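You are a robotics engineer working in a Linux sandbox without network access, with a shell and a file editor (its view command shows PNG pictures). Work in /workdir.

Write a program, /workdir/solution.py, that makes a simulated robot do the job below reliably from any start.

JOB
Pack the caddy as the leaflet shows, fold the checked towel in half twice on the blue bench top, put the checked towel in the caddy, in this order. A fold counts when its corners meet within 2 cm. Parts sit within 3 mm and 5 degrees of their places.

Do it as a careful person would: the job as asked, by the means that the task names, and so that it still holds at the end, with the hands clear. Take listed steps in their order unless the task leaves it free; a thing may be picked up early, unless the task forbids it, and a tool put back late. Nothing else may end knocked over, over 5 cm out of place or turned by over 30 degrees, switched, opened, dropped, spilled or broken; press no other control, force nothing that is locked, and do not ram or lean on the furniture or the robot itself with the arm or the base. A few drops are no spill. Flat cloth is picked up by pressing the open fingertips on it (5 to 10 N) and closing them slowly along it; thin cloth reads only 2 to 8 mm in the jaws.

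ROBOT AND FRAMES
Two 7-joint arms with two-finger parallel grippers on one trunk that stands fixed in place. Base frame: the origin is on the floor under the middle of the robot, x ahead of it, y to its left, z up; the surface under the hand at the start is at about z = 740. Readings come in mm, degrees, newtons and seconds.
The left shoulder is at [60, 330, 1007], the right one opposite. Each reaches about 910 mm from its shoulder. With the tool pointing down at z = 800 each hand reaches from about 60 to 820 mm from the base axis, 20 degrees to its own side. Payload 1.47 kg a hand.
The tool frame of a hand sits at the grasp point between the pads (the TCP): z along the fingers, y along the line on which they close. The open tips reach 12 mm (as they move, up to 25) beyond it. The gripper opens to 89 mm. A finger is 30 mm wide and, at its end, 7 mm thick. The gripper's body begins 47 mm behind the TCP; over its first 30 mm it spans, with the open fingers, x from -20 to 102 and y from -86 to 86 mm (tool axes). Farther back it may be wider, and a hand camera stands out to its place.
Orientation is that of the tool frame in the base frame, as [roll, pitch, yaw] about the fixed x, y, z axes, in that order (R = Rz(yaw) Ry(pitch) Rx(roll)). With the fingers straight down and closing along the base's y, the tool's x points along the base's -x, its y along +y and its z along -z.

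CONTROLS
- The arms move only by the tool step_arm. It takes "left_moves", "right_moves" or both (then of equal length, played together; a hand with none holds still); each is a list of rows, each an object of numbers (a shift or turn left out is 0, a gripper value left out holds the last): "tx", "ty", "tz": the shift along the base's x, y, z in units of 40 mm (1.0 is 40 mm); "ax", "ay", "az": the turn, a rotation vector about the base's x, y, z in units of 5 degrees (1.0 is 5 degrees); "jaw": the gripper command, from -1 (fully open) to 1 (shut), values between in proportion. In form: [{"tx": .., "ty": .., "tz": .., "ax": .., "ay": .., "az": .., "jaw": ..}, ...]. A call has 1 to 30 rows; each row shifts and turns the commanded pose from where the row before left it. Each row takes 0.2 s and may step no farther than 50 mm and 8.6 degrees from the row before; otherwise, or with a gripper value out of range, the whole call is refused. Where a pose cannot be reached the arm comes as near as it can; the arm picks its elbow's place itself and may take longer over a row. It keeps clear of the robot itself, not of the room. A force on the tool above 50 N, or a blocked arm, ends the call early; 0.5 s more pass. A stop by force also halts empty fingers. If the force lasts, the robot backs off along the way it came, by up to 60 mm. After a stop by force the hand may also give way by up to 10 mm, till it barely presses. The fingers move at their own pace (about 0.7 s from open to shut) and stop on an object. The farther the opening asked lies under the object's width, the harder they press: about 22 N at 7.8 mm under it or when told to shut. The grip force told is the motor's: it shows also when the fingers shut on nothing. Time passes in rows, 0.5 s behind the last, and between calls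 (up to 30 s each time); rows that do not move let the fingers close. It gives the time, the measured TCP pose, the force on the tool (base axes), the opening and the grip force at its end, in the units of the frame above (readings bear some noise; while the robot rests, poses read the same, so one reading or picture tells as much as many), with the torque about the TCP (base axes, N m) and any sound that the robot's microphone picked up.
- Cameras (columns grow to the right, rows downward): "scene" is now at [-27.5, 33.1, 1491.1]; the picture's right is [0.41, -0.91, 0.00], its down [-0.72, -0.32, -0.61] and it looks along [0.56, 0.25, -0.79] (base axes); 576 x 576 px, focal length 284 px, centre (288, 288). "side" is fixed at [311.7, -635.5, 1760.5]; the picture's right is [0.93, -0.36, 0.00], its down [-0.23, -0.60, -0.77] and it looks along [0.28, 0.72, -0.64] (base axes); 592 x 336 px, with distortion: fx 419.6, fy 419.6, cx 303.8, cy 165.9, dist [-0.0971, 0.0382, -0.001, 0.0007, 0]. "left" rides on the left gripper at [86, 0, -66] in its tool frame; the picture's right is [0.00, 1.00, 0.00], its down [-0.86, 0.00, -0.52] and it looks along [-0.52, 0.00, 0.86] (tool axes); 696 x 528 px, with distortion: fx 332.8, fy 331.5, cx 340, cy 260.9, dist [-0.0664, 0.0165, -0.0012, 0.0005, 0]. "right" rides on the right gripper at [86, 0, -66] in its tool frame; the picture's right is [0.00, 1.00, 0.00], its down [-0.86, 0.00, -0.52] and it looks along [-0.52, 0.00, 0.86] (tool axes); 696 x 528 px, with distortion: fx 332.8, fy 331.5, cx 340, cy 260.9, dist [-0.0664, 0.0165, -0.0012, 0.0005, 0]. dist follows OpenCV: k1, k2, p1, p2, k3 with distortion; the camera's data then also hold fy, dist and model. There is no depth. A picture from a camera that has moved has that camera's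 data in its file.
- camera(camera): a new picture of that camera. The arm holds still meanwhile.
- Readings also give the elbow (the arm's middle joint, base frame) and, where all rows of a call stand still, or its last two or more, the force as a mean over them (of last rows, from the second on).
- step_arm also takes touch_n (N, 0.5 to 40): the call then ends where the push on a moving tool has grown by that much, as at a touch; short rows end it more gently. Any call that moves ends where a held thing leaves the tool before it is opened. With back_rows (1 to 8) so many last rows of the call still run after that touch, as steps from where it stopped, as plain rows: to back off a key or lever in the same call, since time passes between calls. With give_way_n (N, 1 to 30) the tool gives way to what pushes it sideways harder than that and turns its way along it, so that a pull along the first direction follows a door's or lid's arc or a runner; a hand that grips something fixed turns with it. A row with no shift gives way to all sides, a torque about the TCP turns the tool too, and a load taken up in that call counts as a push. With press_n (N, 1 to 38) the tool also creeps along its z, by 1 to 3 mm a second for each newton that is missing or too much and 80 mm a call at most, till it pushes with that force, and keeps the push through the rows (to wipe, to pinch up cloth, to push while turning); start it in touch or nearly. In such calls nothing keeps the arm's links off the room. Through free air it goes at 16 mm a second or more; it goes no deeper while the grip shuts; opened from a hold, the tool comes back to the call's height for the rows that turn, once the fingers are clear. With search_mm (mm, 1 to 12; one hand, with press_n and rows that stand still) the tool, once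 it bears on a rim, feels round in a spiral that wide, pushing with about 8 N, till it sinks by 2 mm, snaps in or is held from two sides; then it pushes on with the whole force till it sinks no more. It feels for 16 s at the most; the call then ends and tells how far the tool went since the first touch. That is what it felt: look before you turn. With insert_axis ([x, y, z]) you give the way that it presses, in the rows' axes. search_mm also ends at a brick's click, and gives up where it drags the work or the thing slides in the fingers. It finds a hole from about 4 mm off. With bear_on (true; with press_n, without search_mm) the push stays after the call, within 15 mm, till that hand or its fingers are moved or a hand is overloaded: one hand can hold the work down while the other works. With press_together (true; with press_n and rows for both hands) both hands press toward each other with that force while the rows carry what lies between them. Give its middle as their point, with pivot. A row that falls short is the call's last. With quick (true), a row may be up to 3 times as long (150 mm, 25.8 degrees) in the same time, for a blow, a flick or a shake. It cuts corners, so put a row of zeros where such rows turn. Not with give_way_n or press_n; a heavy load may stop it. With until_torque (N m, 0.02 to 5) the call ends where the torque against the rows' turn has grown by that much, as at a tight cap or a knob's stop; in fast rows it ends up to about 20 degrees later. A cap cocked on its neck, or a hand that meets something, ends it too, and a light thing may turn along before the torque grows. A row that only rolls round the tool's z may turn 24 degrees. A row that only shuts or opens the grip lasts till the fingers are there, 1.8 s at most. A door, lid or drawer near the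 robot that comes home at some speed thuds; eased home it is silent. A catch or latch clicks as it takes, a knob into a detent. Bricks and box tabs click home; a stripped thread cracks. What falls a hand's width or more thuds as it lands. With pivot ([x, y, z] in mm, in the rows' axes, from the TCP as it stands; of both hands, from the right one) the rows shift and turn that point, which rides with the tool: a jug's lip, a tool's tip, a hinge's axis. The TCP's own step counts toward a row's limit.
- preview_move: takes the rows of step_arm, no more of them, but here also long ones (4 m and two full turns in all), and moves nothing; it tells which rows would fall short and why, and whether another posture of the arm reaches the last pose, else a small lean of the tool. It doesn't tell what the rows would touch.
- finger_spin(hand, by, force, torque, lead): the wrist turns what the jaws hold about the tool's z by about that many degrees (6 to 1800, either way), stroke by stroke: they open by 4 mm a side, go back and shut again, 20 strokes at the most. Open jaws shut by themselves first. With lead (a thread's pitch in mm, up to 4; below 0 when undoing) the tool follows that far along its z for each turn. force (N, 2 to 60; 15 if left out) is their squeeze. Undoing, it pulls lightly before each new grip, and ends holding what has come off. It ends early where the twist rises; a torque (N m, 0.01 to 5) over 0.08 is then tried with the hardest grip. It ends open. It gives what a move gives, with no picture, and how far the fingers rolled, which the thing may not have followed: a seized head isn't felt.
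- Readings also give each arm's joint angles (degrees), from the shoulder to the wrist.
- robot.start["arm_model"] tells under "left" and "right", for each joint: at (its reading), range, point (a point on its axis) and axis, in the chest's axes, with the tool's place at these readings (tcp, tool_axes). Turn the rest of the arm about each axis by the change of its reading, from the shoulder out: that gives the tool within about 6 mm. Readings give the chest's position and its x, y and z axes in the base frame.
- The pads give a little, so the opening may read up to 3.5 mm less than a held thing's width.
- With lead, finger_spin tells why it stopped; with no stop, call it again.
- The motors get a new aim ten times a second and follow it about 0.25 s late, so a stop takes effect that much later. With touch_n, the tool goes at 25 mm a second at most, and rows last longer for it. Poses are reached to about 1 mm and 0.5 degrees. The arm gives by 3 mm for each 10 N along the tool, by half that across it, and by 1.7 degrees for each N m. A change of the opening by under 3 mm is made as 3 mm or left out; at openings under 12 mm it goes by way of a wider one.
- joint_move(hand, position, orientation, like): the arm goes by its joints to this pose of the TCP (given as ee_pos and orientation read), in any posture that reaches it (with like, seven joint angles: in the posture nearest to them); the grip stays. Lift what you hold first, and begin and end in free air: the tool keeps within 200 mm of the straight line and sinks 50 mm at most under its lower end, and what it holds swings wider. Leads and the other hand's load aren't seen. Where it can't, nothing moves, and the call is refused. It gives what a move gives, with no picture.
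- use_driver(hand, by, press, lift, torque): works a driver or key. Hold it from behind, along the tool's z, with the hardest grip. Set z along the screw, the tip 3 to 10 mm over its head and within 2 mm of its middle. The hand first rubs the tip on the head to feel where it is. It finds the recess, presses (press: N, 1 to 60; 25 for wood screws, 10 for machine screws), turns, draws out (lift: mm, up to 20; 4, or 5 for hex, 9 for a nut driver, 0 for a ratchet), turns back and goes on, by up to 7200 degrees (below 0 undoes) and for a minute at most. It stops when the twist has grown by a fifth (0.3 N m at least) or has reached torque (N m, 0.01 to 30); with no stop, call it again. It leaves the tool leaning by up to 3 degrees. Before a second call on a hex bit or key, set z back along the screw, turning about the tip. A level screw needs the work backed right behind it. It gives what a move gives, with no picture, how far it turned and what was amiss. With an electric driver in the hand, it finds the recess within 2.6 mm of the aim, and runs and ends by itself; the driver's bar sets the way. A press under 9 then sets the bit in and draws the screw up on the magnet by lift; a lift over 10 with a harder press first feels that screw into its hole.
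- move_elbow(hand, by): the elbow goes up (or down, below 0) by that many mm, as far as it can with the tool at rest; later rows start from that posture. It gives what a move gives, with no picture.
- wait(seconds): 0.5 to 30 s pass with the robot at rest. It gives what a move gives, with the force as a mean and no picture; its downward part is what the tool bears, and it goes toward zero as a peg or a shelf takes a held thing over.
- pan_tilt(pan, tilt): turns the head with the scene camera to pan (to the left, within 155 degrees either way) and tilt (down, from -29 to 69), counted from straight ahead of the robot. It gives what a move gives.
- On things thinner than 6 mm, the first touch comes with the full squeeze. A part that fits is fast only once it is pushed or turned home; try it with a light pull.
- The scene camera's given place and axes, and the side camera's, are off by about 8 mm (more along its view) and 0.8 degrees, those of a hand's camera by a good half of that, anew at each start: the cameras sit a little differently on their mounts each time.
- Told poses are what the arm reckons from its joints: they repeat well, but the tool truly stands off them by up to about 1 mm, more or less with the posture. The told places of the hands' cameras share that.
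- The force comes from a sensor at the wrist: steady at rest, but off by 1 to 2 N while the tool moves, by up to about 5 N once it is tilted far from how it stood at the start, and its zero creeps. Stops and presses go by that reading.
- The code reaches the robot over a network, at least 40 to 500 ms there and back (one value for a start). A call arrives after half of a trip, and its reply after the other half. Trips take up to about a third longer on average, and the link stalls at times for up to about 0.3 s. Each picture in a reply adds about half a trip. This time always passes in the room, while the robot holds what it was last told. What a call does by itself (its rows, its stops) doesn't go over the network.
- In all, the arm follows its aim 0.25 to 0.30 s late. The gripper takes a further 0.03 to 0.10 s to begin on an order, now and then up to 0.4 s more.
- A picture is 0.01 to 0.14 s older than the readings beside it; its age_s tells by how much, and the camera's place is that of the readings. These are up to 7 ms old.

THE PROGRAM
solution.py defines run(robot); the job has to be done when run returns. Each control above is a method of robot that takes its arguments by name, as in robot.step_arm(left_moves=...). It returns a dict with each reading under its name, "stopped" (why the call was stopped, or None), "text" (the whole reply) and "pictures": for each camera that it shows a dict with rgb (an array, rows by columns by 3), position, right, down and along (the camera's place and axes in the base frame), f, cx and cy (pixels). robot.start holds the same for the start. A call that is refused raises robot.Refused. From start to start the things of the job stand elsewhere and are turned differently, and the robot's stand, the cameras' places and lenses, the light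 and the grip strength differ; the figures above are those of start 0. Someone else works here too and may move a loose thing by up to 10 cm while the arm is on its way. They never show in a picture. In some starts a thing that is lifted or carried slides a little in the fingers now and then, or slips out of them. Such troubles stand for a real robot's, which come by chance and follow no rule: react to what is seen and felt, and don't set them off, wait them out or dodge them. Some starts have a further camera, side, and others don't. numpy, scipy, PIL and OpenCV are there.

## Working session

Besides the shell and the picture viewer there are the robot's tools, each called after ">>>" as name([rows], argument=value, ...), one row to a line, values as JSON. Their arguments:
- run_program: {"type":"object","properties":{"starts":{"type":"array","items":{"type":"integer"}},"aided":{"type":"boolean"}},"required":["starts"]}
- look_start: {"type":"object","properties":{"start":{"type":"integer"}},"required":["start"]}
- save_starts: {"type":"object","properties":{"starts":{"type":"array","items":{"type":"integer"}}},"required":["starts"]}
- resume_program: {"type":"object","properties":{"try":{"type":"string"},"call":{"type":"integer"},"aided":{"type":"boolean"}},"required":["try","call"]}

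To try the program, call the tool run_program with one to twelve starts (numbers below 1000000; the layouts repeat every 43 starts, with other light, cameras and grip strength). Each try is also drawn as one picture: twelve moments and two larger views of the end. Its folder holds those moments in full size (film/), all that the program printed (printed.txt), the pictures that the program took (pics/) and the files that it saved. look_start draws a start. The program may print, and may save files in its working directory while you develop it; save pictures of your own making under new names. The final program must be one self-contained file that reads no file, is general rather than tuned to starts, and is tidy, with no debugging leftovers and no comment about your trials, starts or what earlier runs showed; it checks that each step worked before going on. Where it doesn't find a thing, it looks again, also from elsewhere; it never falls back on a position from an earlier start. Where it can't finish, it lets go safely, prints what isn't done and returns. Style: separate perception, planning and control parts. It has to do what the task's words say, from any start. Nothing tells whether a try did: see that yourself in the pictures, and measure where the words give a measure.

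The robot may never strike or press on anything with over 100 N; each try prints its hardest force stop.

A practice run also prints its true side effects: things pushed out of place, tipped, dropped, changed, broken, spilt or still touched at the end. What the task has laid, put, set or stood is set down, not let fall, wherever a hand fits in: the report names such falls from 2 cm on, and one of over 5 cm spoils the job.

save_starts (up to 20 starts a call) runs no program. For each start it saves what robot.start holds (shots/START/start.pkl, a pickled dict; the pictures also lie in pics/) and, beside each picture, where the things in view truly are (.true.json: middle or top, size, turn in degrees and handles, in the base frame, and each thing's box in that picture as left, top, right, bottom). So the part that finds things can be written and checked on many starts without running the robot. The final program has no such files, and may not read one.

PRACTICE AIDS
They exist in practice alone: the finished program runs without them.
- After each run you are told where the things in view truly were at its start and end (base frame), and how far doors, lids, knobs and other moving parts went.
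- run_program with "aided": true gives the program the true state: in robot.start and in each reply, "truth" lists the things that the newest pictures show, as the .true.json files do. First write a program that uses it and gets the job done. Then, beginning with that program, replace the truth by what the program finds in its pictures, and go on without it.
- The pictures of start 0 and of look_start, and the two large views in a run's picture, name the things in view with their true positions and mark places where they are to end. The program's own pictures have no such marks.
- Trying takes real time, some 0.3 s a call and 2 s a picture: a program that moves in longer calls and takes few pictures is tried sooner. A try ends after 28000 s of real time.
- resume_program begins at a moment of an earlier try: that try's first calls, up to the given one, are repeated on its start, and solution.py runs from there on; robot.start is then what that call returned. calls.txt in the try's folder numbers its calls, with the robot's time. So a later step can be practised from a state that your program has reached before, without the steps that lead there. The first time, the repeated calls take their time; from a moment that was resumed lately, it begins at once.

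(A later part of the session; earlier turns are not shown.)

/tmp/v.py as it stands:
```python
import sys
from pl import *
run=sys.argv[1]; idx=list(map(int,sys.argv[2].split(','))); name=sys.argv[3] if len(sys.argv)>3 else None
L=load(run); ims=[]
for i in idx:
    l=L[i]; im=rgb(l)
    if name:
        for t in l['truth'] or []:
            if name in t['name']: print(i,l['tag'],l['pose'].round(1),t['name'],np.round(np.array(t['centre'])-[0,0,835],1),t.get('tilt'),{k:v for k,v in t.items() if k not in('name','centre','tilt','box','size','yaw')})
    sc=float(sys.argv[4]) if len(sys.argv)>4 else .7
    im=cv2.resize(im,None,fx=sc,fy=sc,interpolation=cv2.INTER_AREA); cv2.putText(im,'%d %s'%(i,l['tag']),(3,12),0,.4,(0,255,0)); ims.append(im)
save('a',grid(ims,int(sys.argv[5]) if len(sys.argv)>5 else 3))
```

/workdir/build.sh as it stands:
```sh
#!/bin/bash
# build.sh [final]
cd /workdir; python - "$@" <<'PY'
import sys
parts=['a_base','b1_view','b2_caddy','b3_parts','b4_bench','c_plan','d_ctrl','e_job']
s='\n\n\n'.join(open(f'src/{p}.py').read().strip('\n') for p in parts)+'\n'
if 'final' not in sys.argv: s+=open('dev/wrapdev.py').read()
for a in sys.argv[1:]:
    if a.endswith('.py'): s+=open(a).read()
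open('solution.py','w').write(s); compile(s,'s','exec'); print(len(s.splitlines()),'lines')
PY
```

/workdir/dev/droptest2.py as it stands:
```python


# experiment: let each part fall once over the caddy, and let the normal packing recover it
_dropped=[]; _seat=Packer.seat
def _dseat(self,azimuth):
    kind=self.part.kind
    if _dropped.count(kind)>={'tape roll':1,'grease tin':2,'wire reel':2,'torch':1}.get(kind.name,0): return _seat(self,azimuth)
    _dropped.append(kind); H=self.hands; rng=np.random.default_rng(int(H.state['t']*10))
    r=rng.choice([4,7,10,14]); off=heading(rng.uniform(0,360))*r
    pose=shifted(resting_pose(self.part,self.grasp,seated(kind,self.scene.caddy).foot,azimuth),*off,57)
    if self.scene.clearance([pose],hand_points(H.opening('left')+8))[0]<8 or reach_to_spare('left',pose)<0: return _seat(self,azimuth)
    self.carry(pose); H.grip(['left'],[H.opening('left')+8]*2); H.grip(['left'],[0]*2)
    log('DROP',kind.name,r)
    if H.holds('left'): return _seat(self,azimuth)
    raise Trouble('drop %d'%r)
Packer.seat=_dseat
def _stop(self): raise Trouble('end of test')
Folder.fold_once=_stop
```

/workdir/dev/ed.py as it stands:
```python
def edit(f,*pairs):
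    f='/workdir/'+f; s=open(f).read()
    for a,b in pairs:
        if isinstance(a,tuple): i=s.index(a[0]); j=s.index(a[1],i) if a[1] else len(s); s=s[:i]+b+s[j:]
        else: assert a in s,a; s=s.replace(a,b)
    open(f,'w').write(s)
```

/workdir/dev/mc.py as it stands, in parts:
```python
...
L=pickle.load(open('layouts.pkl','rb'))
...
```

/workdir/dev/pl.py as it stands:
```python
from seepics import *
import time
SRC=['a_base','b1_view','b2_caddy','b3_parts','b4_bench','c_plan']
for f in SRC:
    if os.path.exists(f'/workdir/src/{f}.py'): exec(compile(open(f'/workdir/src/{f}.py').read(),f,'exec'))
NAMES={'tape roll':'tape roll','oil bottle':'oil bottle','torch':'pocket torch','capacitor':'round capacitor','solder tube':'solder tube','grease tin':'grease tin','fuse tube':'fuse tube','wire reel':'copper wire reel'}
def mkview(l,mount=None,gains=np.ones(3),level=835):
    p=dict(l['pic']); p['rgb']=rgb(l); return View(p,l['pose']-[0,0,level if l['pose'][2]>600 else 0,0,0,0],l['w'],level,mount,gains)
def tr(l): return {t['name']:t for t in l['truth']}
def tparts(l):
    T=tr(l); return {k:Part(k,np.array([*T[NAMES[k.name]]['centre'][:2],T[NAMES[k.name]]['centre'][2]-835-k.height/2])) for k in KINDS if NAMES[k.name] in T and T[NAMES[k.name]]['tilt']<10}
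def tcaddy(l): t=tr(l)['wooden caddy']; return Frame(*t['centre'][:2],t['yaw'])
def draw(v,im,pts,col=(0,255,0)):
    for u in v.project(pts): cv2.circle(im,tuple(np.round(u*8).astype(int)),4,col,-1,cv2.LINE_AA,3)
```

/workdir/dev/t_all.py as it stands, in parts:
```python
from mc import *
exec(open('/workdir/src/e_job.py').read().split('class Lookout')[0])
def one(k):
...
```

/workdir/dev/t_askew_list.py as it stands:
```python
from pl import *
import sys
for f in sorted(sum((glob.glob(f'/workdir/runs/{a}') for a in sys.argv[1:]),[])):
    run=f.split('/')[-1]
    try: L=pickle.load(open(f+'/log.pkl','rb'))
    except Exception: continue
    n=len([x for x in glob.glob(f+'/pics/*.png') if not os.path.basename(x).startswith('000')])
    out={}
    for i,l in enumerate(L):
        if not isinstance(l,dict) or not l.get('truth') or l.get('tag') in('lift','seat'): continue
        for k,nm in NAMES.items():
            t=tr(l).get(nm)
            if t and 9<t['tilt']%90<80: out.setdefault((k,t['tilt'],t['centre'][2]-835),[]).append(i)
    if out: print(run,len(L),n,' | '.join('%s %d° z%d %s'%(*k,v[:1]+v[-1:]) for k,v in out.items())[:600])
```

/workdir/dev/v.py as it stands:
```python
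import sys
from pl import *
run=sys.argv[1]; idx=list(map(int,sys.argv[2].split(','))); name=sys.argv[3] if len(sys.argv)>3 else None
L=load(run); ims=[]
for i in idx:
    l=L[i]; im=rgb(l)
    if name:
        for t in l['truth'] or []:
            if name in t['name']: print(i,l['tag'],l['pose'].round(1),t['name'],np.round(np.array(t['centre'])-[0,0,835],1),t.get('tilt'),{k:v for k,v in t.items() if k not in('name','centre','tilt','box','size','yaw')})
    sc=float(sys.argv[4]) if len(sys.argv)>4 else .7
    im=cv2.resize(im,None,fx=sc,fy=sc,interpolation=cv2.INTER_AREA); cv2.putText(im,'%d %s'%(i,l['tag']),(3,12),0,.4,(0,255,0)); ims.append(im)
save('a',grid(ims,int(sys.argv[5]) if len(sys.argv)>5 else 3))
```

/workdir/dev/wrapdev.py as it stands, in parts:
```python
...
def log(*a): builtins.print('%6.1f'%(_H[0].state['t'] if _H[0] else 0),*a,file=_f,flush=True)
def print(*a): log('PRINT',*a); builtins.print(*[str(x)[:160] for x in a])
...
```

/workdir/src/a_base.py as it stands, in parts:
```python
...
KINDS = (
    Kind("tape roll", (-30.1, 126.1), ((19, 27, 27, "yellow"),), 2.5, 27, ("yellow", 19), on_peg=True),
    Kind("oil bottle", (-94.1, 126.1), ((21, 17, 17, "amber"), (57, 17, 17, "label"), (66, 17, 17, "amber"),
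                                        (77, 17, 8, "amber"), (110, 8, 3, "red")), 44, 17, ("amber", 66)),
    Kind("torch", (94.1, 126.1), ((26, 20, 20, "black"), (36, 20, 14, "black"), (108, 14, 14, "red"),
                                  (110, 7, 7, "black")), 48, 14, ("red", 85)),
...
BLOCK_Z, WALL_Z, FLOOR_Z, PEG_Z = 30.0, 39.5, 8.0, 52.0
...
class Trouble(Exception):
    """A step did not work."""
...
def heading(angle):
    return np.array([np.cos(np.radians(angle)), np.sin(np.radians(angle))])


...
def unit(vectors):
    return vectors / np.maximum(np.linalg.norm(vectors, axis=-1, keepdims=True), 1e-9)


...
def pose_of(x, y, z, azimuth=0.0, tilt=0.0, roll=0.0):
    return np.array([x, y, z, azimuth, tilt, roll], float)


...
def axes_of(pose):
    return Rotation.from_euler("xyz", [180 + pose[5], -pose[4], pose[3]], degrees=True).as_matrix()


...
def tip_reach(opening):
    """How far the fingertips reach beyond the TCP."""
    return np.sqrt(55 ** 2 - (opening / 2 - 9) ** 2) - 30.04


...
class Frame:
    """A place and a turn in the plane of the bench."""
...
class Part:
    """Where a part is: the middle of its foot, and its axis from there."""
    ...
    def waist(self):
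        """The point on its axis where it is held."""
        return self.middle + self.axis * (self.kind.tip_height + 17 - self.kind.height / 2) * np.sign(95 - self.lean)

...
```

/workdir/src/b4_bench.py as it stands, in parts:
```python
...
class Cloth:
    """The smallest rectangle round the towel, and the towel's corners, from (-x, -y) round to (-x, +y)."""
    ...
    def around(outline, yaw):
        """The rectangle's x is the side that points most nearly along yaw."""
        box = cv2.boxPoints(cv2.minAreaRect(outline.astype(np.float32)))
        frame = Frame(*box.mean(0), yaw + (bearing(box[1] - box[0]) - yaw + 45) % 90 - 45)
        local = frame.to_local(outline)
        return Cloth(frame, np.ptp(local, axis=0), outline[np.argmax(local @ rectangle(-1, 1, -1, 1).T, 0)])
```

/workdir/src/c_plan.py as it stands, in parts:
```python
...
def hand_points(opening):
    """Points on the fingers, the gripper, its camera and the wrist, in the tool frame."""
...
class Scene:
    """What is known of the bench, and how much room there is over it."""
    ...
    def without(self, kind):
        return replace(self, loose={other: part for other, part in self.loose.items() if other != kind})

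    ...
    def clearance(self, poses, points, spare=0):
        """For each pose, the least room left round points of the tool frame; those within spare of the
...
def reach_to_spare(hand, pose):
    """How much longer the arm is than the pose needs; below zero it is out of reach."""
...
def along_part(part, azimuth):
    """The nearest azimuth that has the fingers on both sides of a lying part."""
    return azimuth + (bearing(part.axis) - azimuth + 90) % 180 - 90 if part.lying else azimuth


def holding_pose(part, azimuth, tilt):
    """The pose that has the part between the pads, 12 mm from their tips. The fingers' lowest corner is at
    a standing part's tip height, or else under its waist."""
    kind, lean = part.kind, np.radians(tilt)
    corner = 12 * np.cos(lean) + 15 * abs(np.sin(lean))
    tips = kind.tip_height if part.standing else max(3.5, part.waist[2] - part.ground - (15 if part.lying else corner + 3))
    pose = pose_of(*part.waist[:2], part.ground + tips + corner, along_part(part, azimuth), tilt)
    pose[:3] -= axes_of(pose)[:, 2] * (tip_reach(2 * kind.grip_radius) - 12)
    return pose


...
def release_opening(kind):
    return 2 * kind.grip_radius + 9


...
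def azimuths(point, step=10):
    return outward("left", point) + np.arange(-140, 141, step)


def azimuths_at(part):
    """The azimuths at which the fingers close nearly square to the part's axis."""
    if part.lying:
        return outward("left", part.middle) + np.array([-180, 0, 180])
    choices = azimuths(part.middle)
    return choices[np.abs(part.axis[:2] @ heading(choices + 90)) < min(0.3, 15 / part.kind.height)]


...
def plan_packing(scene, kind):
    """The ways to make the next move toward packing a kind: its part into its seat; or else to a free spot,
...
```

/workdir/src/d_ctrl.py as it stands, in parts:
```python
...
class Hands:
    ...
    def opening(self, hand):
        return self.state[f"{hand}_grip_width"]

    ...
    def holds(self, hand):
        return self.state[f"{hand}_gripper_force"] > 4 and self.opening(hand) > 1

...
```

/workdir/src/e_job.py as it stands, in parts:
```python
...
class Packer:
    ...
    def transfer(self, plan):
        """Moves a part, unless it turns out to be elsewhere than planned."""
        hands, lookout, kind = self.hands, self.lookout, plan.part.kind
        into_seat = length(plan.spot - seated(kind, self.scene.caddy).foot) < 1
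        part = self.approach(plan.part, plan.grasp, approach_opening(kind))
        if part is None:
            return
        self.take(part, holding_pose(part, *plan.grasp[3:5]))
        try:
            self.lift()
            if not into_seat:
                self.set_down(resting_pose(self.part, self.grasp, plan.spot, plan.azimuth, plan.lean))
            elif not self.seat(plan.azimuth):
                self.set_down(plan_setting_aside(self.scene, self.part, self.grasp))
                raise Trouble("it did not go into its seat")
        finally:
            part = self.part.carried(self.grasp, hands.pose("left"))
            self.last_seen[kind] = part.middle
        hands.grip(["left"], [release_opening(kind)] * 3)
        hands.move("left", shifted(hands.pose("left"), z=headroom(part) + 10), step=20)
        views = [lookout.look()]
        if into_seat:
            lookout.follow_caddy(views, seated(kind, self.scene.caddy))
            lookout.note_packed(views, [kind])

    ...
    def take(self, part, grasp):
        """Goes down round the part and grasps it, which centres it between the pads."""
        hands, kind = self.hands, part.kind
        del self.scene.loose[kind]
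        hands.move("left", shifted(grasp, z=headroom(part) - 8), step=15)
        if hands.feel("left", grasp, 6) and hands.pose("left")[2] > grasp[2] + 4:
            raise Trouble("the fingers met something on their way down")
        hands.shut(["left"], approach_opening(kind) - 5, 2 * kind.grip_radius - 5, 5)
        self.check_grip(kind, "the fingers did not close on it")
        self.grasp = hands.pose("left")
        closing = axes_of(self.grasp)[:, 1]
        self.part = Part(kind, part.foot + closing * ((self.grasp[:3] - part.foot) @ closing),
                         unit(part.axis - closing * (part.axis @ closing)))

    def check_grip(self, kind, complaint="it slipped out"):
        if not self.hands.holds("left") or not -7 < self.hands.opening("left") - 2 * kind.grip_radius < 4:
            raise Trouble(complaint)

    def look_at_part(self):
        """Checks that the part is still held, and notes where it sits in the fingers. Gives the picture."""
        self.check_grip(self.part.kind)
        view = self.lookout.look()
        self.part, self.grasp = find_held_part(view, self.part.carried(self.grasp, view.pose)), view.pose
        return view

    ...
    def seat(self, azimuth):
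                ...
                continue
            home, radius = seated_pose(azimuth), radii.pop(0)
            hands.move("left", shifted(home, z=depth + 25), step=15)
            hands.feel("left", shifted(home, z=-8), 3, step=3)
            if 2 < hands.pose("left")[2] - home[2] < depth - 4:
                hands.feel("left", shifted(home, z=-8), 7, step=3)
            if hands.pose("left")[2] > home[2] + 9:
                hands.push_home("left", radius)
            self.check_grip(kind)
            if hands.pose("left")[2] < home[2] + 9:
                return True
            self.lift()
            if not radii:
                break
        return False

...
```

>>> run_program(starts=[102,108,109,110,111], aided=true)

```text
start 102: the program ran to its end; ended at 677 s after 322 calls; force stops 0; side effects: none; picture: runs/058_start102/film.png
truly, at the start (base frame, mm): wooden caddy middle [383.0, 689.0, 861.0], turned -109.0 degrees; oil bottle middle [679.0, 7.0, 890.0], turned -70.0 degrees; tape roll middle [552.0, 405.0, 844.0], turned -95.0 degrees; round capacitor middle [640.0, -89.0, 869.0], turned -78.0 degrees; pocket torch middle [545.0, 314.0, 890.0], turned 70.0 degrees; grease tin middle [603.0, 88.0, 858.0], turned -21.0 degrees; solder tube middle [586.0, -27.0, 872.0], turned 19.0 degrees; copper wire reel middle [456.0, 474.0, 860.0], turned -9.0 degrees; fuse tube middle [506.0, 5.0, 862.0], turned -49.0 degrees; checked towel middle [354.0, 218.0, 836.0], its own corners [[223.0, 32.0, 836.0], [502.0, 48.0, 836.0], [477.0, 402.0, 836.0], [208.0, 389.0, 836.0]], 100% lying open; blue bench top top [585.0, 445.0, 835.0], turned -90.0 degrees; caddy top [328.0, 708.0, 843.0], turned -109.0 degrees
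truly, at the end (base frame, mm): wooden caddy middle [383.0, 686.0, 861.0], turned -109.0 degrees; oil bottle middle [533.0, 734.0, 898.0], turned -1.0 degrees; tape roll middle [512.0, 674.0, 874.0], turned -111.0 degrees; round capacitor middle [491.0, 614.0, 877.0], turned -119.0 degrees; pocket torch middle [471.0, 555.0, 898.0], turned 110.0 degrees; grease tin middle [475.0, 754.0, 866.0], turned 32.0 degrees; solder tube middle [454.0, 694.0, 880.0], turned 126.0 degrees; copper wire reel middle [434.0, 635.0, 868.0], turned -169.0 degrees; fuse tube middle [414.0, 576.0, 870.0], turned 2.0 degrees; checked towel middle [354.0, 218.0, 836.0], its own corners [[223.0, 32.0, 836.0], [502.0, 48.0, 836.0], [477.0, 402.0, 836.0], [208.0, 389.0, 836.0]], 100% lying open; blue bench top top [585.0, 445.0, 835.0], turned -90.0 degrees; caddy top [328.0, 705.0, 843.0], turned -109.0 degrees; caddy leaflet middle [789.0, 587.0, 968.0], turned -97.0 degrees; open fan base middle [540.0, -440.0, 775.0], turned -90.0 degrees
Packing the tape roll: drop 4.
Packing the grease tin: drop 10.
Packing the grease tin: drop 4.
Packing the wire reel: drop 14.
Packing the wire reel: drop 14.
Giving up: end of test.
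Not done: the first fold, the second fold, putting the towel in the caddy.

start 108: the program ran to its end; ended at 1149 s after 535 calls; force stops 0; side effects: none; picture: runs/058_start108/film.png
truly, at the start (base frame, mm): wooden caddy middle [431.0, 691.0, 861.0], turned -21.0 degrees; oil bottle middle [647.0, 150.0, 890.0], turned -116.0 degrees; tape roll middle [633.0, 266.0, 844.0], turned -55.0 degrees; round capacitor middle [700.0, -66.0, 869.0], turned -4.0 degrees; pocket torch middle [752.0, 275.0, 890.0], turned 145.0 degrees; grease tin middle [597.0, 385.0, 858.0], turned -101.0 degrees; solder tube middle [593.0, -33.0, 872.0], turned -64.0 degrees; copper wire reel middle [775.0, 194.0, 860.0], turned 121.0 degrees; fuse tube middle [690.0, 16.0, 862.0], turned -122.0 degrees; checked towel middle [385.0, 173.0, 836.0], its own corners [[239.0, -1.0, 836.0], [518.0, -8.0, 836.0], [523.0, 346.0, 836.0], [254.0, 356.0, 836.0]], 99% lying open; blue bench top top [635.0, 395.0, 835.0], turned -90.0 degrees; caddy top [410.0, 637.0, 843.0], turned -21.0 degrees
truly, at the end (base frame, mm): wooden caddy middle [429.0, 688.0, 861.0], turned -20.0 degrees; oil bottle middle [385.0, 839.0, 898.0], turned -83.0 degrees; tape roll middle [445.0, 817.0, 874.0], turned 179.0 degrees; round capacitor middle [504.0, 795.0, 877.0], turned 35.0 degrees; pocket torch middle [562.0, 774.0, 898.0], turned -170.0 degrees; grease tin middle [363.0, 780.0, 866.0], turned -46.0 degrees; solder tube middle [423.0, 760.0, 880.0], turned 27.0 degrees; copper wire reel middle [487.0, 731.0, 882.0], turned 47.0 degrees; fuse tube middle [540.0, 717.0, 870.0], turned -57.0 degrees; checked towel middle [385.0, 173.0, 836.0], its own corners [[239.0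, -1.0, 836.0], [518.0, -8.0, 836.0], [523.0, 346.0, 836.0], [254.0, 356.0, 836.0]], 99% lying open; blue bench top top [635.0, 395.0, 835.0], turned -90.0 degrees; caddy top [409.0, 633.0, 843.0], turned -20.0 degrees
Packing the tape roll: drop 4.
Packing the torch: drop 4.
Packing the grease tin: drop 10.
Packing the grease tin: drop 10.
Packing the wire reel: drop 4.
Packing the wire reel: drop 7.
Packing the wire reel: the fingers did not close on it.
Packing the wire reel: the fingers did not close on it.
Packing the wire reel: the fingers did not close on it.
Packing the wire reel: the fingers did not close on it.
Packing the wire reel: the fingers did not close on it.
Packing the wire reel: the fingers did not close on it.
Packing the wire reel: the fingers did not close on it.
Packing the wire reel: the fingers did not close on it.
Packing the wire reel: the fingers did not close on it.
Packing the wire reel: the fingers did not close on it.
Giving up: end of test.
Not done: packing the wire reel, the first fold, the second fold, putting the towel in the caddy.

start 109: the program ran to its end; ended at 909 s after 409 calls; force stops 0; side effects: none; picture: runs/058_start109/film.png
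truly, at the start (base frame, mm): wooden caddy middle [376.0, 649.0, 861.0], turned -94.0 degrees; oil bottle middle [622.0, 153.0, 890.0], turned -142.0 degrees; tape roll middle [575.0, 289.0, 844.0], turned 74.0 degrees; round capacitor middle [537.0, 118.0, 869.0], turned 81.0 degrees; pocket torch middle [605.0, 471.0, 890.0], turned -59.0 degrees; grease tin middle [507.0, 457.0, 858.0], turned -98.0 degrees; solder tube middle [657.0, 67.0, 872.0], turned -138.0 degrees; copper wire reel middle [628.0, 373.0, 860.0], turned 175.0 degrees; fuse tube middle [409.0, 42.0, 862.0], turned 58.0 degrees; checked towel middle [359.0, 264.0, 836.0], its own corners [[215.0, 88.0, 836.0], [494.0, 84.0, 836.0], [490.0, 439.0, 836.0], [225.0, 445.0, 836.0]], 98% lying open; blue bench top top [585.0, 445.0, 835.0], turned -90.0 degrees; caddy top [319.0, 653.0, 843.0], turned -94.0 degrees; run capacitor middle [480.0, -228.0, 749.0], turned -82.0 degrees
truly, at the end (base frame, mm): wooden caddy middle [376.0, 649.0, 861.0], turned -94.0 degrees; oil bottle middle [508.0, 735.0, 898.0], turned -71.0 degrees; tape roll middle [504.0, 672.0, 874.0], turned 88.0 degrees; round capacitor middle [500.0, 610.0, 877.0], turned 158.0 degrees; pocket torch middle [497.0, 548.0, 898.0], turned -55.0 degrees; grease tin middle [447.0, 739.0, 866.0], turned 83.0 degrees; solder tube middle [443.0, 675.0, 880.0], turned -122.0 degrees; copper wire reel middle [440.0, 613.0, 868.0], turned -2.0 degrees; fuse tube middle [435.0, 552.0, 870.0], turned 130.0 degrees; checked towel middle [359.0, 264.0, 836.0], its own corners [[215.0, 88.0, 836.0], [494.0, 84.0, 836.0], [493.0, 439.0, 836.0], [225.0, 445.0, 836.0]], 98% lying open; blue bench top top [585.0, 445.0, 835.0], turned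 -90.0 degrees; caddy top [319.0, 653.0, 843.0], turned -94.0 degrees; caddy leaflet middle [811.0, 600.0, 968.0], turned -85.0 degrees; open fan base middle [540.0, -440.0, 775.0], turned -90.0 degrees
Packing the tape roll: drop 10.
Packing the grease tin: drop 4.
Packing the grease tin: drop 14.
Packing the wire reel: drop 4.
Packing the wire reel: drop 4.
Giving up: end of test.
Not done: the first fold, the second fold, putting the towel in the caddy.

start 110: the program ran to its end; ended at 1068 s after 538 calls; force stops 0; side effects: none; picture: runs/058_start110/film.png
truly, at the start (base frame, mm): wooden caddy middle [387.0, 586.0, 861.0], turned -106.0 degrees; oil bottle middle [744.0, -13.0, 890.0], turned 66.0 degrees; tape roll middle [687.0, 62.0, 844.0], turned -34.0 degrees; round capacitor middle [573.0, 227.0, 869.0], turned -159.0 degrees; pocket torch middle [516.0, 358.0, 890.0], turned -11.0 degrees; grease tin middle [688.0, 334.0, 858.0], turned -13.0 degrees; solder tube middle [363.0, -54.0, 872.0], turned 119.0 degrees; copper wire reel middle [536.0, 55.0, 860.0], turned 53.0 degrees; fuse tube middle [522.0, -56.0, 862.0], turned 87.0 degrees; checked towel middle [361.0, 145.0, 836.0], its own corners [[221.0, -33.0, 836.0], [500.0, -32.0, 836.0], [494.0, 322.0, 836.0], [224.0, 324.0, 836.0]], 99% lying open; blue bench top top [585.0, 345.0, 835.0], turned -90.0 degrees; caddy top [331.0, 602.0, 843.0], turned -106.0 degrees
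truly, at the end (base frame, mm): wooden caddy middle [387.0, 586.0, 861.0], turned -106.0 degrees; oil bottle middle [534.0, 641.0, 898.0], turned 131.0 degrees; tape roll middle [516.0, 580.0, 874.0], turned -73.0 degrees; round capacitor middle [498.0, 521.0, 877.0], turned -113.0 degrees; pocket torch middle [513.0, 481.0, 879.0], turned -60.0 degrees; grease tin middle [475.0, 659.0, 866.0], turned -25.0 degrees; solder tube middle [458.0, 597.0, 880.0], turned 154.0 degrees; copper wire reel middle [434.0, 532.0, 882.0], turned -170.0 degrees; fuse tube middle [423.0, 478.0, 870.0], turned 149.0 degrees; checked towel middle [361.0, 145.0, 836.0], its own corners [[221.0, -33.0, 836.0], [500.0, -32.0, 836.0], [494.0, 322.0, 836.0], [224.0, 324.0, 836.0]], 99% lying open; blue bench top top [585.0, 345.0, 835.0], turned -90.0 degrees; caddy top [331.0, 603.0, 843.0], turned -106.0 degrees; caddy leaflet middle [716.0, 648.0, 968.0], turned -96.0 degrees; open fan base middle [540.0, -540.0, 775.0], turned -90.0 degrees; run capacitor middle [481.0, -328.0, 749.0], turned -82.0 degrees
Packing the tape roll: drop 7.
Packing the torch: drop 7.
Packing the torch: there is no way to move it.
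Packing the torch: there is no way to move it.
Packing the torch: there is no way to move it.
Packing the torch: there is no way to move it.
Packing the torch: there is no way to move it.
Packing the grease tin: drop 14.
Packing the grease tin: drop 4.
Packing the wire reel: stopped in row 1 (left hand): the held thing left the tool; the commanded pose is now the measured one.
Packing the wire reel: drop 7.
Packing the wire reel: the fingers did not close on it.
Packing the wire reel: the fingers did not close on it.
Packing the wire reel: the fingers did not close on it.
Packing the wire reel: the fingers did not close on it.
Packing the torch: there is no way to move it.
Packing the torch: there is no way to move it.
Packing the torch: there is no way to move it.
Packing the torch: there is no way to move it.
Packing the torch: there is no way to move it.
Packing the torch: there is no way to move it.
Packing the wire reel: the fingers did not close on it.
Packing the wire reel: the fingers did not close on it.
Packing the wire reel: the fingers did not close on it.
Packing the wire reel: the fingers did not close on it.
Packing the wire reel: the fingers did not close on it.
Packing the wire reel: the fingers did not close on it.
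Giving up: end of test.
Not done: packing the torch, packing the wire reel, the first fold, the second fold, putting the towel in the caddy.

start 111: the program ran to its end; ended at 1121 s after 534 calls; force stops 0; side effects: none; picture: runs/058_start111/film.png
truly, at the start (base frame, mm): wooden caddy middle [339.0, 761.0, 861.0], turned -7.0 degrees; oil bottle middle [586.0, 237.0, 890.0], turned -72.0 degrees; tape roll middle [591.0, 137.0, 844.0], turned -91.0 degrees; round capacitor middle [542.0, 58.0, 869.0], turned 67.0 degrees; pocket torch middle [532.0, 599.0, 890.0], turned 14.0 degrees; grease tin middle [614.0, 403.0, 858.0], turned -19.0 degrees; solder tube middle [470.0, 27.0, 872.0], turned 23.0 degrees; copper wire reel middle [674.0, 75.0, 860.0], turned 77.0 degrees; fuse tube middle [655.0, 285.0, 862.0], turned -110.0 degrees; checked towel middle [347.0, 250.0, 836.0], its own corners [[241.0, 49.0, 836.0], [515.0, 101.0, 836.0], [445.0, 448.0, 836.0], [180.0, 401.0, 836.0]], 100% lying open; blue bench top top [585.0, 495.0, 835.0], turned -90.0 degrees; caddy top [331.0, 703.0, 843.0], turned -7.0 degrees
truly, at the end (base frame, mm): wooden caddy middle [339.0, 762.0, 861.0], turned -7.0 degrees; oil bottle middle [262.0, 899.0, 898.0], turned -31.0 degrees; tape roll middle [325.0, 891.0, 874.0], turned 8.0 degrees; round capacitor middle [387.0, 883.0, 877.0], turned -124.0 degrees; pocket torch middle [448.0, 875.0, 898.0], turned 44.0 degrees; grease tin middle [248.0, 841.0, 881.0], turned 100.0 degrees; solder tube middle [317.0, 830.0, 880.0], turned 132.0 degrees; copper wire reel middle [379.0, 822.0, 868.0], turned 135.0 degrees; fuse tube middle [440.0, 815.0, 870.0], turned -63.0 degrees; checked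 towel middle [347.0, 250.0, 836.0], its own corners [[241.0, 49.0, 836.0], [515.0, 101.0, 836.0], [445.0, 448.0, 836.0], [180.0, 401.0, 836.0]], 100% lying open; blue bench top top [585.0, 495.0, 835.0], turned -90.0 degrees; caddy top [331.0, 705.0, 843.0], turned -7.0 degrees; dustpan middle [-40.0, 810.0, 832.0], turned 90.0 degrees; open fan base middle [540.0, -390.0, 775.0], turned -90.0 degrees; caddy leaflet middle [701.0, 726.0, 968.0], turned -97.0 degrees
Packing the tape roll: drop 7.
Packing the grease tin: drop 10.
Packing the grease tin: the fingers did not close on it.
Packing the grease tin: the fingers did not close on it.
Packing the grease tin: drop 10.
Packing the grease tin: the fingers did not close on it.
Packing the wire reel: drop 14.
Packing the wire reel: drop 10.
Packing the grease tin: the fingers did not close on it.
Packing the grease tin: the fingers did not close on it.
Packing the grease tin: the fingers did not close on it.
Packing the grease tin: the fingers did not close on it.
Packing the grease tin: the fingers did not close on it.
Packing the grease tin: the fingers did not close on it.
Giving up: end of test.
Not done: packing the grease tin, the first fold, the second fold, putting the towel in the caddy.
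```

```bash
cd /workdir/dev; cat > lg.sh <<'E'
#!/bin/bash
# lg.sh RUN 'start regex' N [occurrence]
awk -v pat="$2" -v N="$3" -v occ="${4:-1}" '$0~pat{c++} c>=occ{print; if(++n>=N) exit}' /workdir/runs/$1/log.txt | sed -E "s/ q \[.*\] E \[[^]]*\]//; s/^ +//; s/  +/ /g" | cut -c1-${W:-150}
E
chmod +x lg.sh; ./py t_askew_list.py '058*'; ./lg.sh 058_start108 'DROP wire reel 7' 75 | grep -v "fit_caddy\|PIC.*search\|88.8"
```

```text
058_start102 95 95 tape roll 39° z54 [9, 14] | grease tin 39° z47 [50, 55] | grease tin 36° z47 [56, 61]
058_start108 159 159 tape roll 40° z54 [9, 14] | grease tin 44° z46 [46, 51] | wire reel 39° z47 [76, 81] | wire reel 54° z47 [95, 144] | wire reel 55° z47 [145, 158]
058_start109 128 128 tape roll 39° z54 [9, 14] | grease tin 31° z46 [43, 48] | wire reel 50° z47 [79, 84] | wire reel 60° z47 [97, 101]
058_start110 172 172 grease tin 47° z46 [61, 66] | wire reel 32° z47 [94, 171] | wire reel 32° z48 [114, 144]
058_start111 155 155 tape roll 39° z54 [9, 13] | grease tin 48° z46 [49, 54] | grease tin 42° z46 [55, 62] | grease tin 34° z46 [63, 74] | grease tin 41° z46 [83, 88] | grease tin 39° z46 [89, 109] | grease tin 40° z46 [111, 122] | grease tin 31° z47 [123, 128] | grease tin 30° z46 [129, 140] | grease tin 29° z46 [141, 146] | grease tin 28° z46 [147, 154]
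691.7 DROP wire reel 7
691.7 PRINT Packing the wire reel: drop 7.
693.2 . l 3 [472.3, 746.4, 119.7, -15.6, 30.2, 0.0] F [0.0, -0.4, 0.4] w 20.0 0.0 
694.7 . l 4 [472.7, 746.2, 170.3, -15.7, 30.2, 0.0] F [-0.3, -0.3, 0.5] w 20.0 0.1 
694.7 > search_for (wire reel [477.4, 745.0, 91.0])
697.9 > unwind (left)
705.5 outline_caddy (0.46 F(429.9,685.6,340.1))
705.5 > note_packed ((. .) (wire reel))
705.5 refine_part (0.35 wire@[479.4, 743.5, 8.0])
705.5 refine_part (0.34 wire@[483.9, 737.5, 30.0])
705.5 search_part (0.54 wire@[502.7, 711.1, 30.0])
705.5 search_part (0.66 wire@[501.5, 712.0, 52.0] ax[-0.58, 0.81, 0.0])
705.5 search_part (0.55 wire@[502.9, 711.1, 80.0] ax[-0.0, -0.0, -1.0])
705.5 > study (wire@[501.5, 712.0, 52.0] ax[-0.58, 0.81, 0.0] (. .))
710.5 PIC 97 study
715.0 PIC 98 study
719.5 PIC 99 study
719.5 > note_packed ((. . .) (wire reel))
719.5 refine_part (0.30 wire@[481.1, 746.0, 8.0])
719.5 refine_part (0.31 wire@[484.1, 734.7, 30.0])
719.5 refine_part (0.49 wire@[501.3, 713.3, 52.0] ax[-0.63, 0.77, 0.0])
719.5 search_askew (1.05 wire@[474.9, 747.5, 31.7] ax[0.49, -0.64, 0.59])
719.5 study True
719.5 search_for True
719.5 > transfer ((wire@[474.9, 747.5, 31.7] ax[0.49, -0.64, 0.59] [493.8, 721.7, 65.0, -36.8, 15.0, 0.0] [405.9, -48.7, 0.0] -47.59 90))
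724.8 . l 11 [399.3, 331.1, 330.2, -0.1, -0.0, -0.2] F [0.1, 0.4, 0.3] w 62.1 0.1 
724.8 > unwind (left)
730.1 . l 13 [493.5, 721.2, 139.6, -36.4, 15.0, -0.1] F [-0.3, 0.1, 0.0] w 62.1 0.0 
730.1 PIC 100 approach
730.1 > follow_parts ((.))
730.1 refine_part (1.02 wire@[474.2, 748.0, 31.7] ax[0.49, -0.64, 0.59])
730.1 refine_part (1.02 wire@[474.2, 748.0, 31.7] ax[0.49, -0.64, 0.59])
730.1 > take (wire@[474.2, 748.0, 31.7] ax[0.49, -0.64, 0.59] [493.0, 722.2, 65.0, -36.8, 15.0, 0.0])
731.4 . l 1 [493.3, 722.5, 130.8, -36.9, 15.0, -0.1] F [-0.2, 0.0, 0.2] w 62.1 0.1 
734.9 . l 14 ('touch_n', 6) [493.1, 722.6, 65.4, -36.9, 15.0, -0.1] F [-0.3, 0.0, 0.3] w 62.1 0.2 
738.1 . l 8 [494.0, 723.4, 66.3, -37.2, 14.7, 0.5] F [1.6, 2.5, 1.0] w 49.2 26.1 
738.1 PRINT Packing the wire reel: the fingers did not close on it.
739.2 . l 8 ('touch_n', 3) [494.3, 723.3, 66.5, -37.4, 14.7, 0.7] F [1.9, 1.6, 0.7] w 48.8 24.8 stopped in row 2 (left hand): the force on the tool ch
740.7 . l 3 [493.4, 723.0, 66.6, -36.7, 14.9, 0.0] F [-0.3, -0.1, 0.1] w 69.2 0.1 
742.6 . l 6 [493.2, 722.6, 169.2, -36.7, 14.9, 0.0] F [-0.5, -0.2, 0.1] w 68.8 0.0 
742.6 > search_for (wire reel [487.3, 731.5, 46.4])
749.9 outline_caddy (0.48 F(429.7,685.5,340.2))
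749.9 > note_packed ((. .) (wire reel))
749.9 refine_part (0.33 wire@[483.0, 736.6, 8.0])
749.9 refine_part (0.35 wire@[484.2, 735.1, 30.0])
749.9 search_part (0.59 wire@[504.1, 710.6, 30.0])
749.9 search_part (0.61 wire@[473.4, 750.3, 52.0] ax[0.6, -0.8, 0.0])
749.9 search_part (0.59 wire@[504.1, 710.6, 80.0] ax[-0.0, -0.0, -1.0])
749.9 > study (wire@[473.4, 750.3, 52.0] ax[0.6, -0.8, 0.0] (. .))
755.2 PIC 103 study
759.6 PIC 104 study
764.0 PIC 105 study
764.0 > note_packed ((. . .) (wire reel))
764.0 refine_part (0.31 wire@[480.2, 743.1, 8.0])
764.0 refine_part (0.29 wire@[484.0, 733.8, 30.0])
764.0 refine_part (0.49 wire@[473.0, 754.4, 52.0] ax[0.54, -0.84, 0.0])
```

```bash
cd /workdir/dev; for r in 110 111; do grep -B1 "did not close" ../runs/058_start$r/log.txt | grep -o " w [0-9.]* [0-9.]*" | tr '\n' ' '; echo; done; ./lg.sh 058_start110 'DROP torch' 40 | grep -v "fit_caddy\|88.8" | head -30; grep -h "search_askew" -B1 ../runs/058_start*/log.txt | grep -v "^--" | sed -E 's/^ +[0-9.]+ +//' | awk 'NR%2{a=$2" "$3;next}{print substr(a,1,10),$2,$3,$4,$5,$6,$7,$8}' | tr '\n' '|' | cut -c1-10;  ./py v.py 058_start110 26,27,28,29,30,31 torch .6 3
```

```text
 w 48.8 24.2  w 49.1 24.3  w 49.6 24.0  w 49.1 24.1  w 48.8 24.5  w 48.8 24.4  w 48.8 23.8  w 48.8 24.0  w 49.1 24.0  w 50.3 23.3 
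 w 57.1 27.4  w 52.9 27.3  w 52.4 26.9  w 57.1 25.5  w 52.4 27.8  w 52.9 27.7  w 52.9 27.4  w 52.9 27.7  w 52.4 27.1 
161.3 DROP torch 7
161.3 PRINT Packing the torch: drop 7.
162.7 . l 3 [475.1, 459.5, 138.1, 17.3, 0.4, -0.2] F [-0.2, -0.1, -0.1] w 20.1 0.0 
163.8 . l 2 [474.2, 459.7, 170.1, 17.3, 0.5, -0.2] F [-0.1, -0.3, -0.4] w 20.1 0.1 
163.8 > search_for (torch [475.2, 459.6, 119.7])
165.7 . l 6 [441.4, 415.8, 227.5, 52.5, 21.0, -0.2] F [0.1, -1.2, -0.1] w 88.7 0.0 
165.7 PIC 24 search_for
168.5 . l 9 [422.0, 476.4, 227.3, -17.8, 20.9, 0.4] F [-0.6, -0.1, 0.7] w 88.7 0.1 
168.5 PIC 25 search_for
168.5 > note_packed ((. .) (torch))
168.5 refine_part (0.33 torc@[471.6, 465.0, 8.0])
168.5 refine_part (0.26 torc@[479.3, 453.0, 30.0])
168.5 search_part (0.42 torc@[535.8, 486.8, 0.0])
168.5 search_part (0.95 torc@[472.2, 456.6, 20.0] ax[0.89, 0.45, 0.0])
168.5 > study (torc@[472.2, 456.6, 20.0] ax[0.89, 0.45, 0.0] (. .))
174.1 . l 15 [520.8, 484.0, 155.3, 93.3, -5.1, -0.2] F [0.0, -0.3, 0.4] w 88.7 0.0 
174.1 PIC 26 study
178.8 . l 19 [522.8, 478.0, 155.7, -57.0, -5.1, 0.0] F [0.2, -0.5, -0.2] w 88.7 0.0 
178.8 PIC 27 study
178.8 > note_packed ((. . .) (torch))
178.8 refine_part (0.21 torc@[478.8, 451.5, 8.0])
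178.8 refine_part (0.25 torc@[476.3, 459.2, 30.0])
178.8 refine_part (0.51 torc@[466.0, 453.3, 20.0] ax[0.89, 0.45, 0.0])
178.8 search_askew (1.04 torc@[467.3, 453.3, 44.4] ax[0.89, 0.46, -0.03])
178.8 study True
178.8 search_for True
178.8 PRINT Packing the torch: there is no way to move it.
183.7 . l 3 [522.9, 478.1, 155.7, -56.8, -5.1, 0.0] F [0.2, -0.5, -0.1] w 88.7 0.0 
184.7 . l 2 [522.9, 478.2, 170.4, -56.8, -5.1, 0.1] F [0.4, -0.3, -0.2] w 88.7 0.1 
184.7 > search_for (torch [516.2, 478.4, 42.8])
(0.64 tape
26 study [ 5.208e+02  4.840e+02  1.553e+02  9.330e+01 -5.100e+00 -2.000e-01] pocket torch [515. 478.  44.] 92 {'foot_top_z': [854.0, 904.0]}
27 study [522.8 478.  155.7 -57.   -5.1   0. ] pocket torch [515. 478.  44.] 92 {'foot_top_z': [854.0, 904.0]}
28 search_for [ 4.827e+02  4.333e+02  2.269e+02  5.290e+01  2.110e+01 -1.000e-01] pocket torch [515. 478.  44.] 92 {'foot_top_z': [854.0, 904.0]}
29 search_for [ 4.628e+02  4.945e+02  2.279e+02 -1.740e+01  2.100e+01  4.000e-01] pocket torch [515. 478.  44.] 92 {'foot_top_z': [854.0, 904.0]}
30 study [516.7 484.3 154.2  93.5  -5.    0. ] pocket torch [515. 478.  44.] 92 {'foot_top_z': [854.0, 904.0]}
31 study [ 5.181e+02  4.767e+02  1.544e+02 -5.700e+01 -4.900e+00 -3.000e-01] pocket torch [515. 478.  44.] 92 {'foot_top_z': [854.0, 904.0]}
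```

View /workdir/view/a.png

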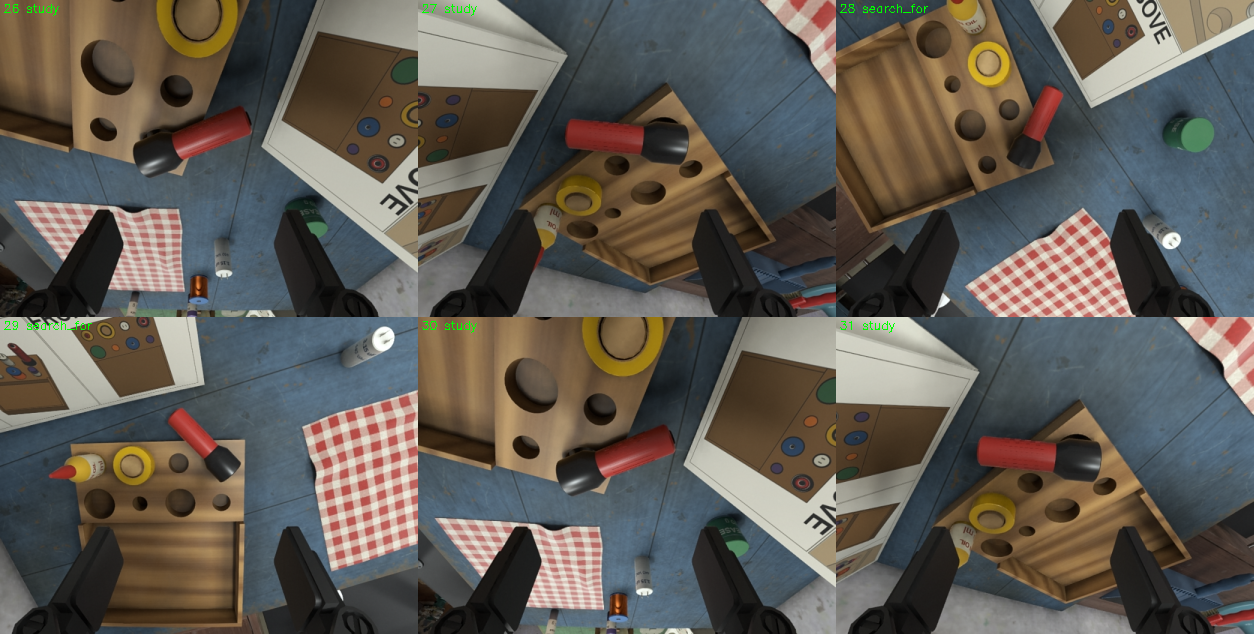

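```bash
cd /workdir/dev; cat > e1.py <<'E'
from ed import edit
edit('src/c_plan.py',
(('''    tips = kind.tip_height if part.standing''','''    pose[:3] -= axes_of(pose)[:, 2] * (tip_reach(2'''),'''    floor = BLOCK_Z if part.waist[2] > BLOCK_Z + 7 else part.ground
    tips = part.ground + kind.tip_height if part.standing else max(floor + 3.5, part.waist[2] - (15 if part.lying else corner + 3))
    pose = pose_of(*part.waist[:2], tips + corner, along_part(part, azimuth), tilt)
'''),
('''    choices = azimuths(part.middle)
    return choices[np.abs(part.axis[:2] @ heading(choices + 90)) < min(0.3, 15 / part.kind.height)]''',
'''    choices = azimuths(part.middle)
    return choices[np.abs(part.axis[:2] @ heading(choices + 90)) < min(0.3, 15 / part.kind.height)]'''))
edit('src/e_job.py',
('''        self.check_grip(kind, "the fingers did not close on it")
''','''        if not self.has_in_hand(kind) or hands.opening("left") > 2 * kind.grip_radius + (12 if part.askew else 4):
            raise Trouble("the fingers did not close on it")
'''),
('''    def check_grip(self, kind, complaint="it slipped out"):
        if not self.hands.holds("left") or not -7 < self.hands.opening("left") - 2 * kind.grip_radius < 4:
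            raise Trouble(complaint)
''','''    def has_in_hand(self, kind):
        return self.hands.holds("left") and self.hands.opening("left") > 2 * kind.grip_radius - 7

    def check_grip(self):
        if not self.has_in_hand(self.part.kind):
            raise Trouble("it slipped out")
'''),
('self.check_grip(self.part.kind)','self.check_grip()'),('self.check_grip(kind)','self.check_grip()'),
('[release_opening(kind)] * 3','[max(release_opening(kind), hands.opening("left") + 7)] * 3'))
E
./py e1.py; rm e1.py; cat > t1.py <<'E'
from mc import *
k=110%43; t,corner=L[k]
s=Scene(corner=corner,caddy=Frame(*t['caddy']),leaflet=Frame(*eval(re.search(r'find_leaflet \([\d.]+ F\(([^)]*)\)',open('/workdir/runs/058_start110/log.txt').read())[1])),towel=Cloth.around(t['towel'],0),packed=list(KINDS[:2]),loose={q:Part(q,t['parts'][q.name]) for q in KINDS[3:]})
p=s.loose[KINDS[2]]=Part(KINDS[2],np.array([467.3, 453.3, 44.4]),unit(np.array([0.89, 0.46, -0.03])))
for tilt in (0,15,30,42,52,60,68,-15,-25):
    ps=[holding_pose(p,a,tilt) for a in azimuths_at(p)]
    print(tilt,[ (round(q[3]),round(reach_to_spare('left',q))) for q in ps], s.without(p.kind).clearance(ps,hand_points(46),1).round(1))
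P=plan_packing(s,KINDS[2]); print(len(P),P[:1])
E
./py t1.py
```

```text
0 [(-153, 205), (27, 205), (207, 205)] [11.1  0.  11.1]
15 [(-153, 135), (27, 196), (207, 135)] [11. 11. 11.]
30 [(-153, 70), (27, 133), (207, 70)] [10.9 10.9 10.9]
42 [(-153, 23), (27, 93), (207, 23)] [-72.   10.7 -72. ]
52 [(-153, -13), (27, 71), (207, -13)] [-72.   10.5 -72. ]
60 [(-153, -38), (27, 64), (207, -38)] [-72.   10.3 -72. ]
68 [(-153, -61), (27, 65), (207, -61)] [-72.    3.6 -72. ]
-15 [(-153, 196), (27, 135), (207, 196)] [11.  0. 11.]
-25 [(-153, 153), (27, 91), (207, 153)] [10.9  0.  10.9]
30 [Transfer(score=np.float64(29.67508277792843), part=Part(kind=Kind(name='torch', seat=(94.1, 126.1), profile=((26, 20, 20, 'black'), (36, 20, 14, 'black'), (108, 14, 14, 'red'), (110, 7, 7, 'black')), tip_height=48, grip_radius=14, mark=('red', 85), on_peg=False), foot=array([467.3, 453.3,  44.4]), axis=array([ 0.88796004,  0.45894564, -0.02993124])), grasp=array([522.08995133, 481.61840181,  61.27181025,  27.33235949,
        15.        ,   0.        ]), spot=array([ 260., -115.,    0.]), azimuth=np.float64(-65.79902840884151), lean=90)]
```

```bash
cd /workdir; ./build.sh dev/droptest2.py
```

```text
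2026 lines
```

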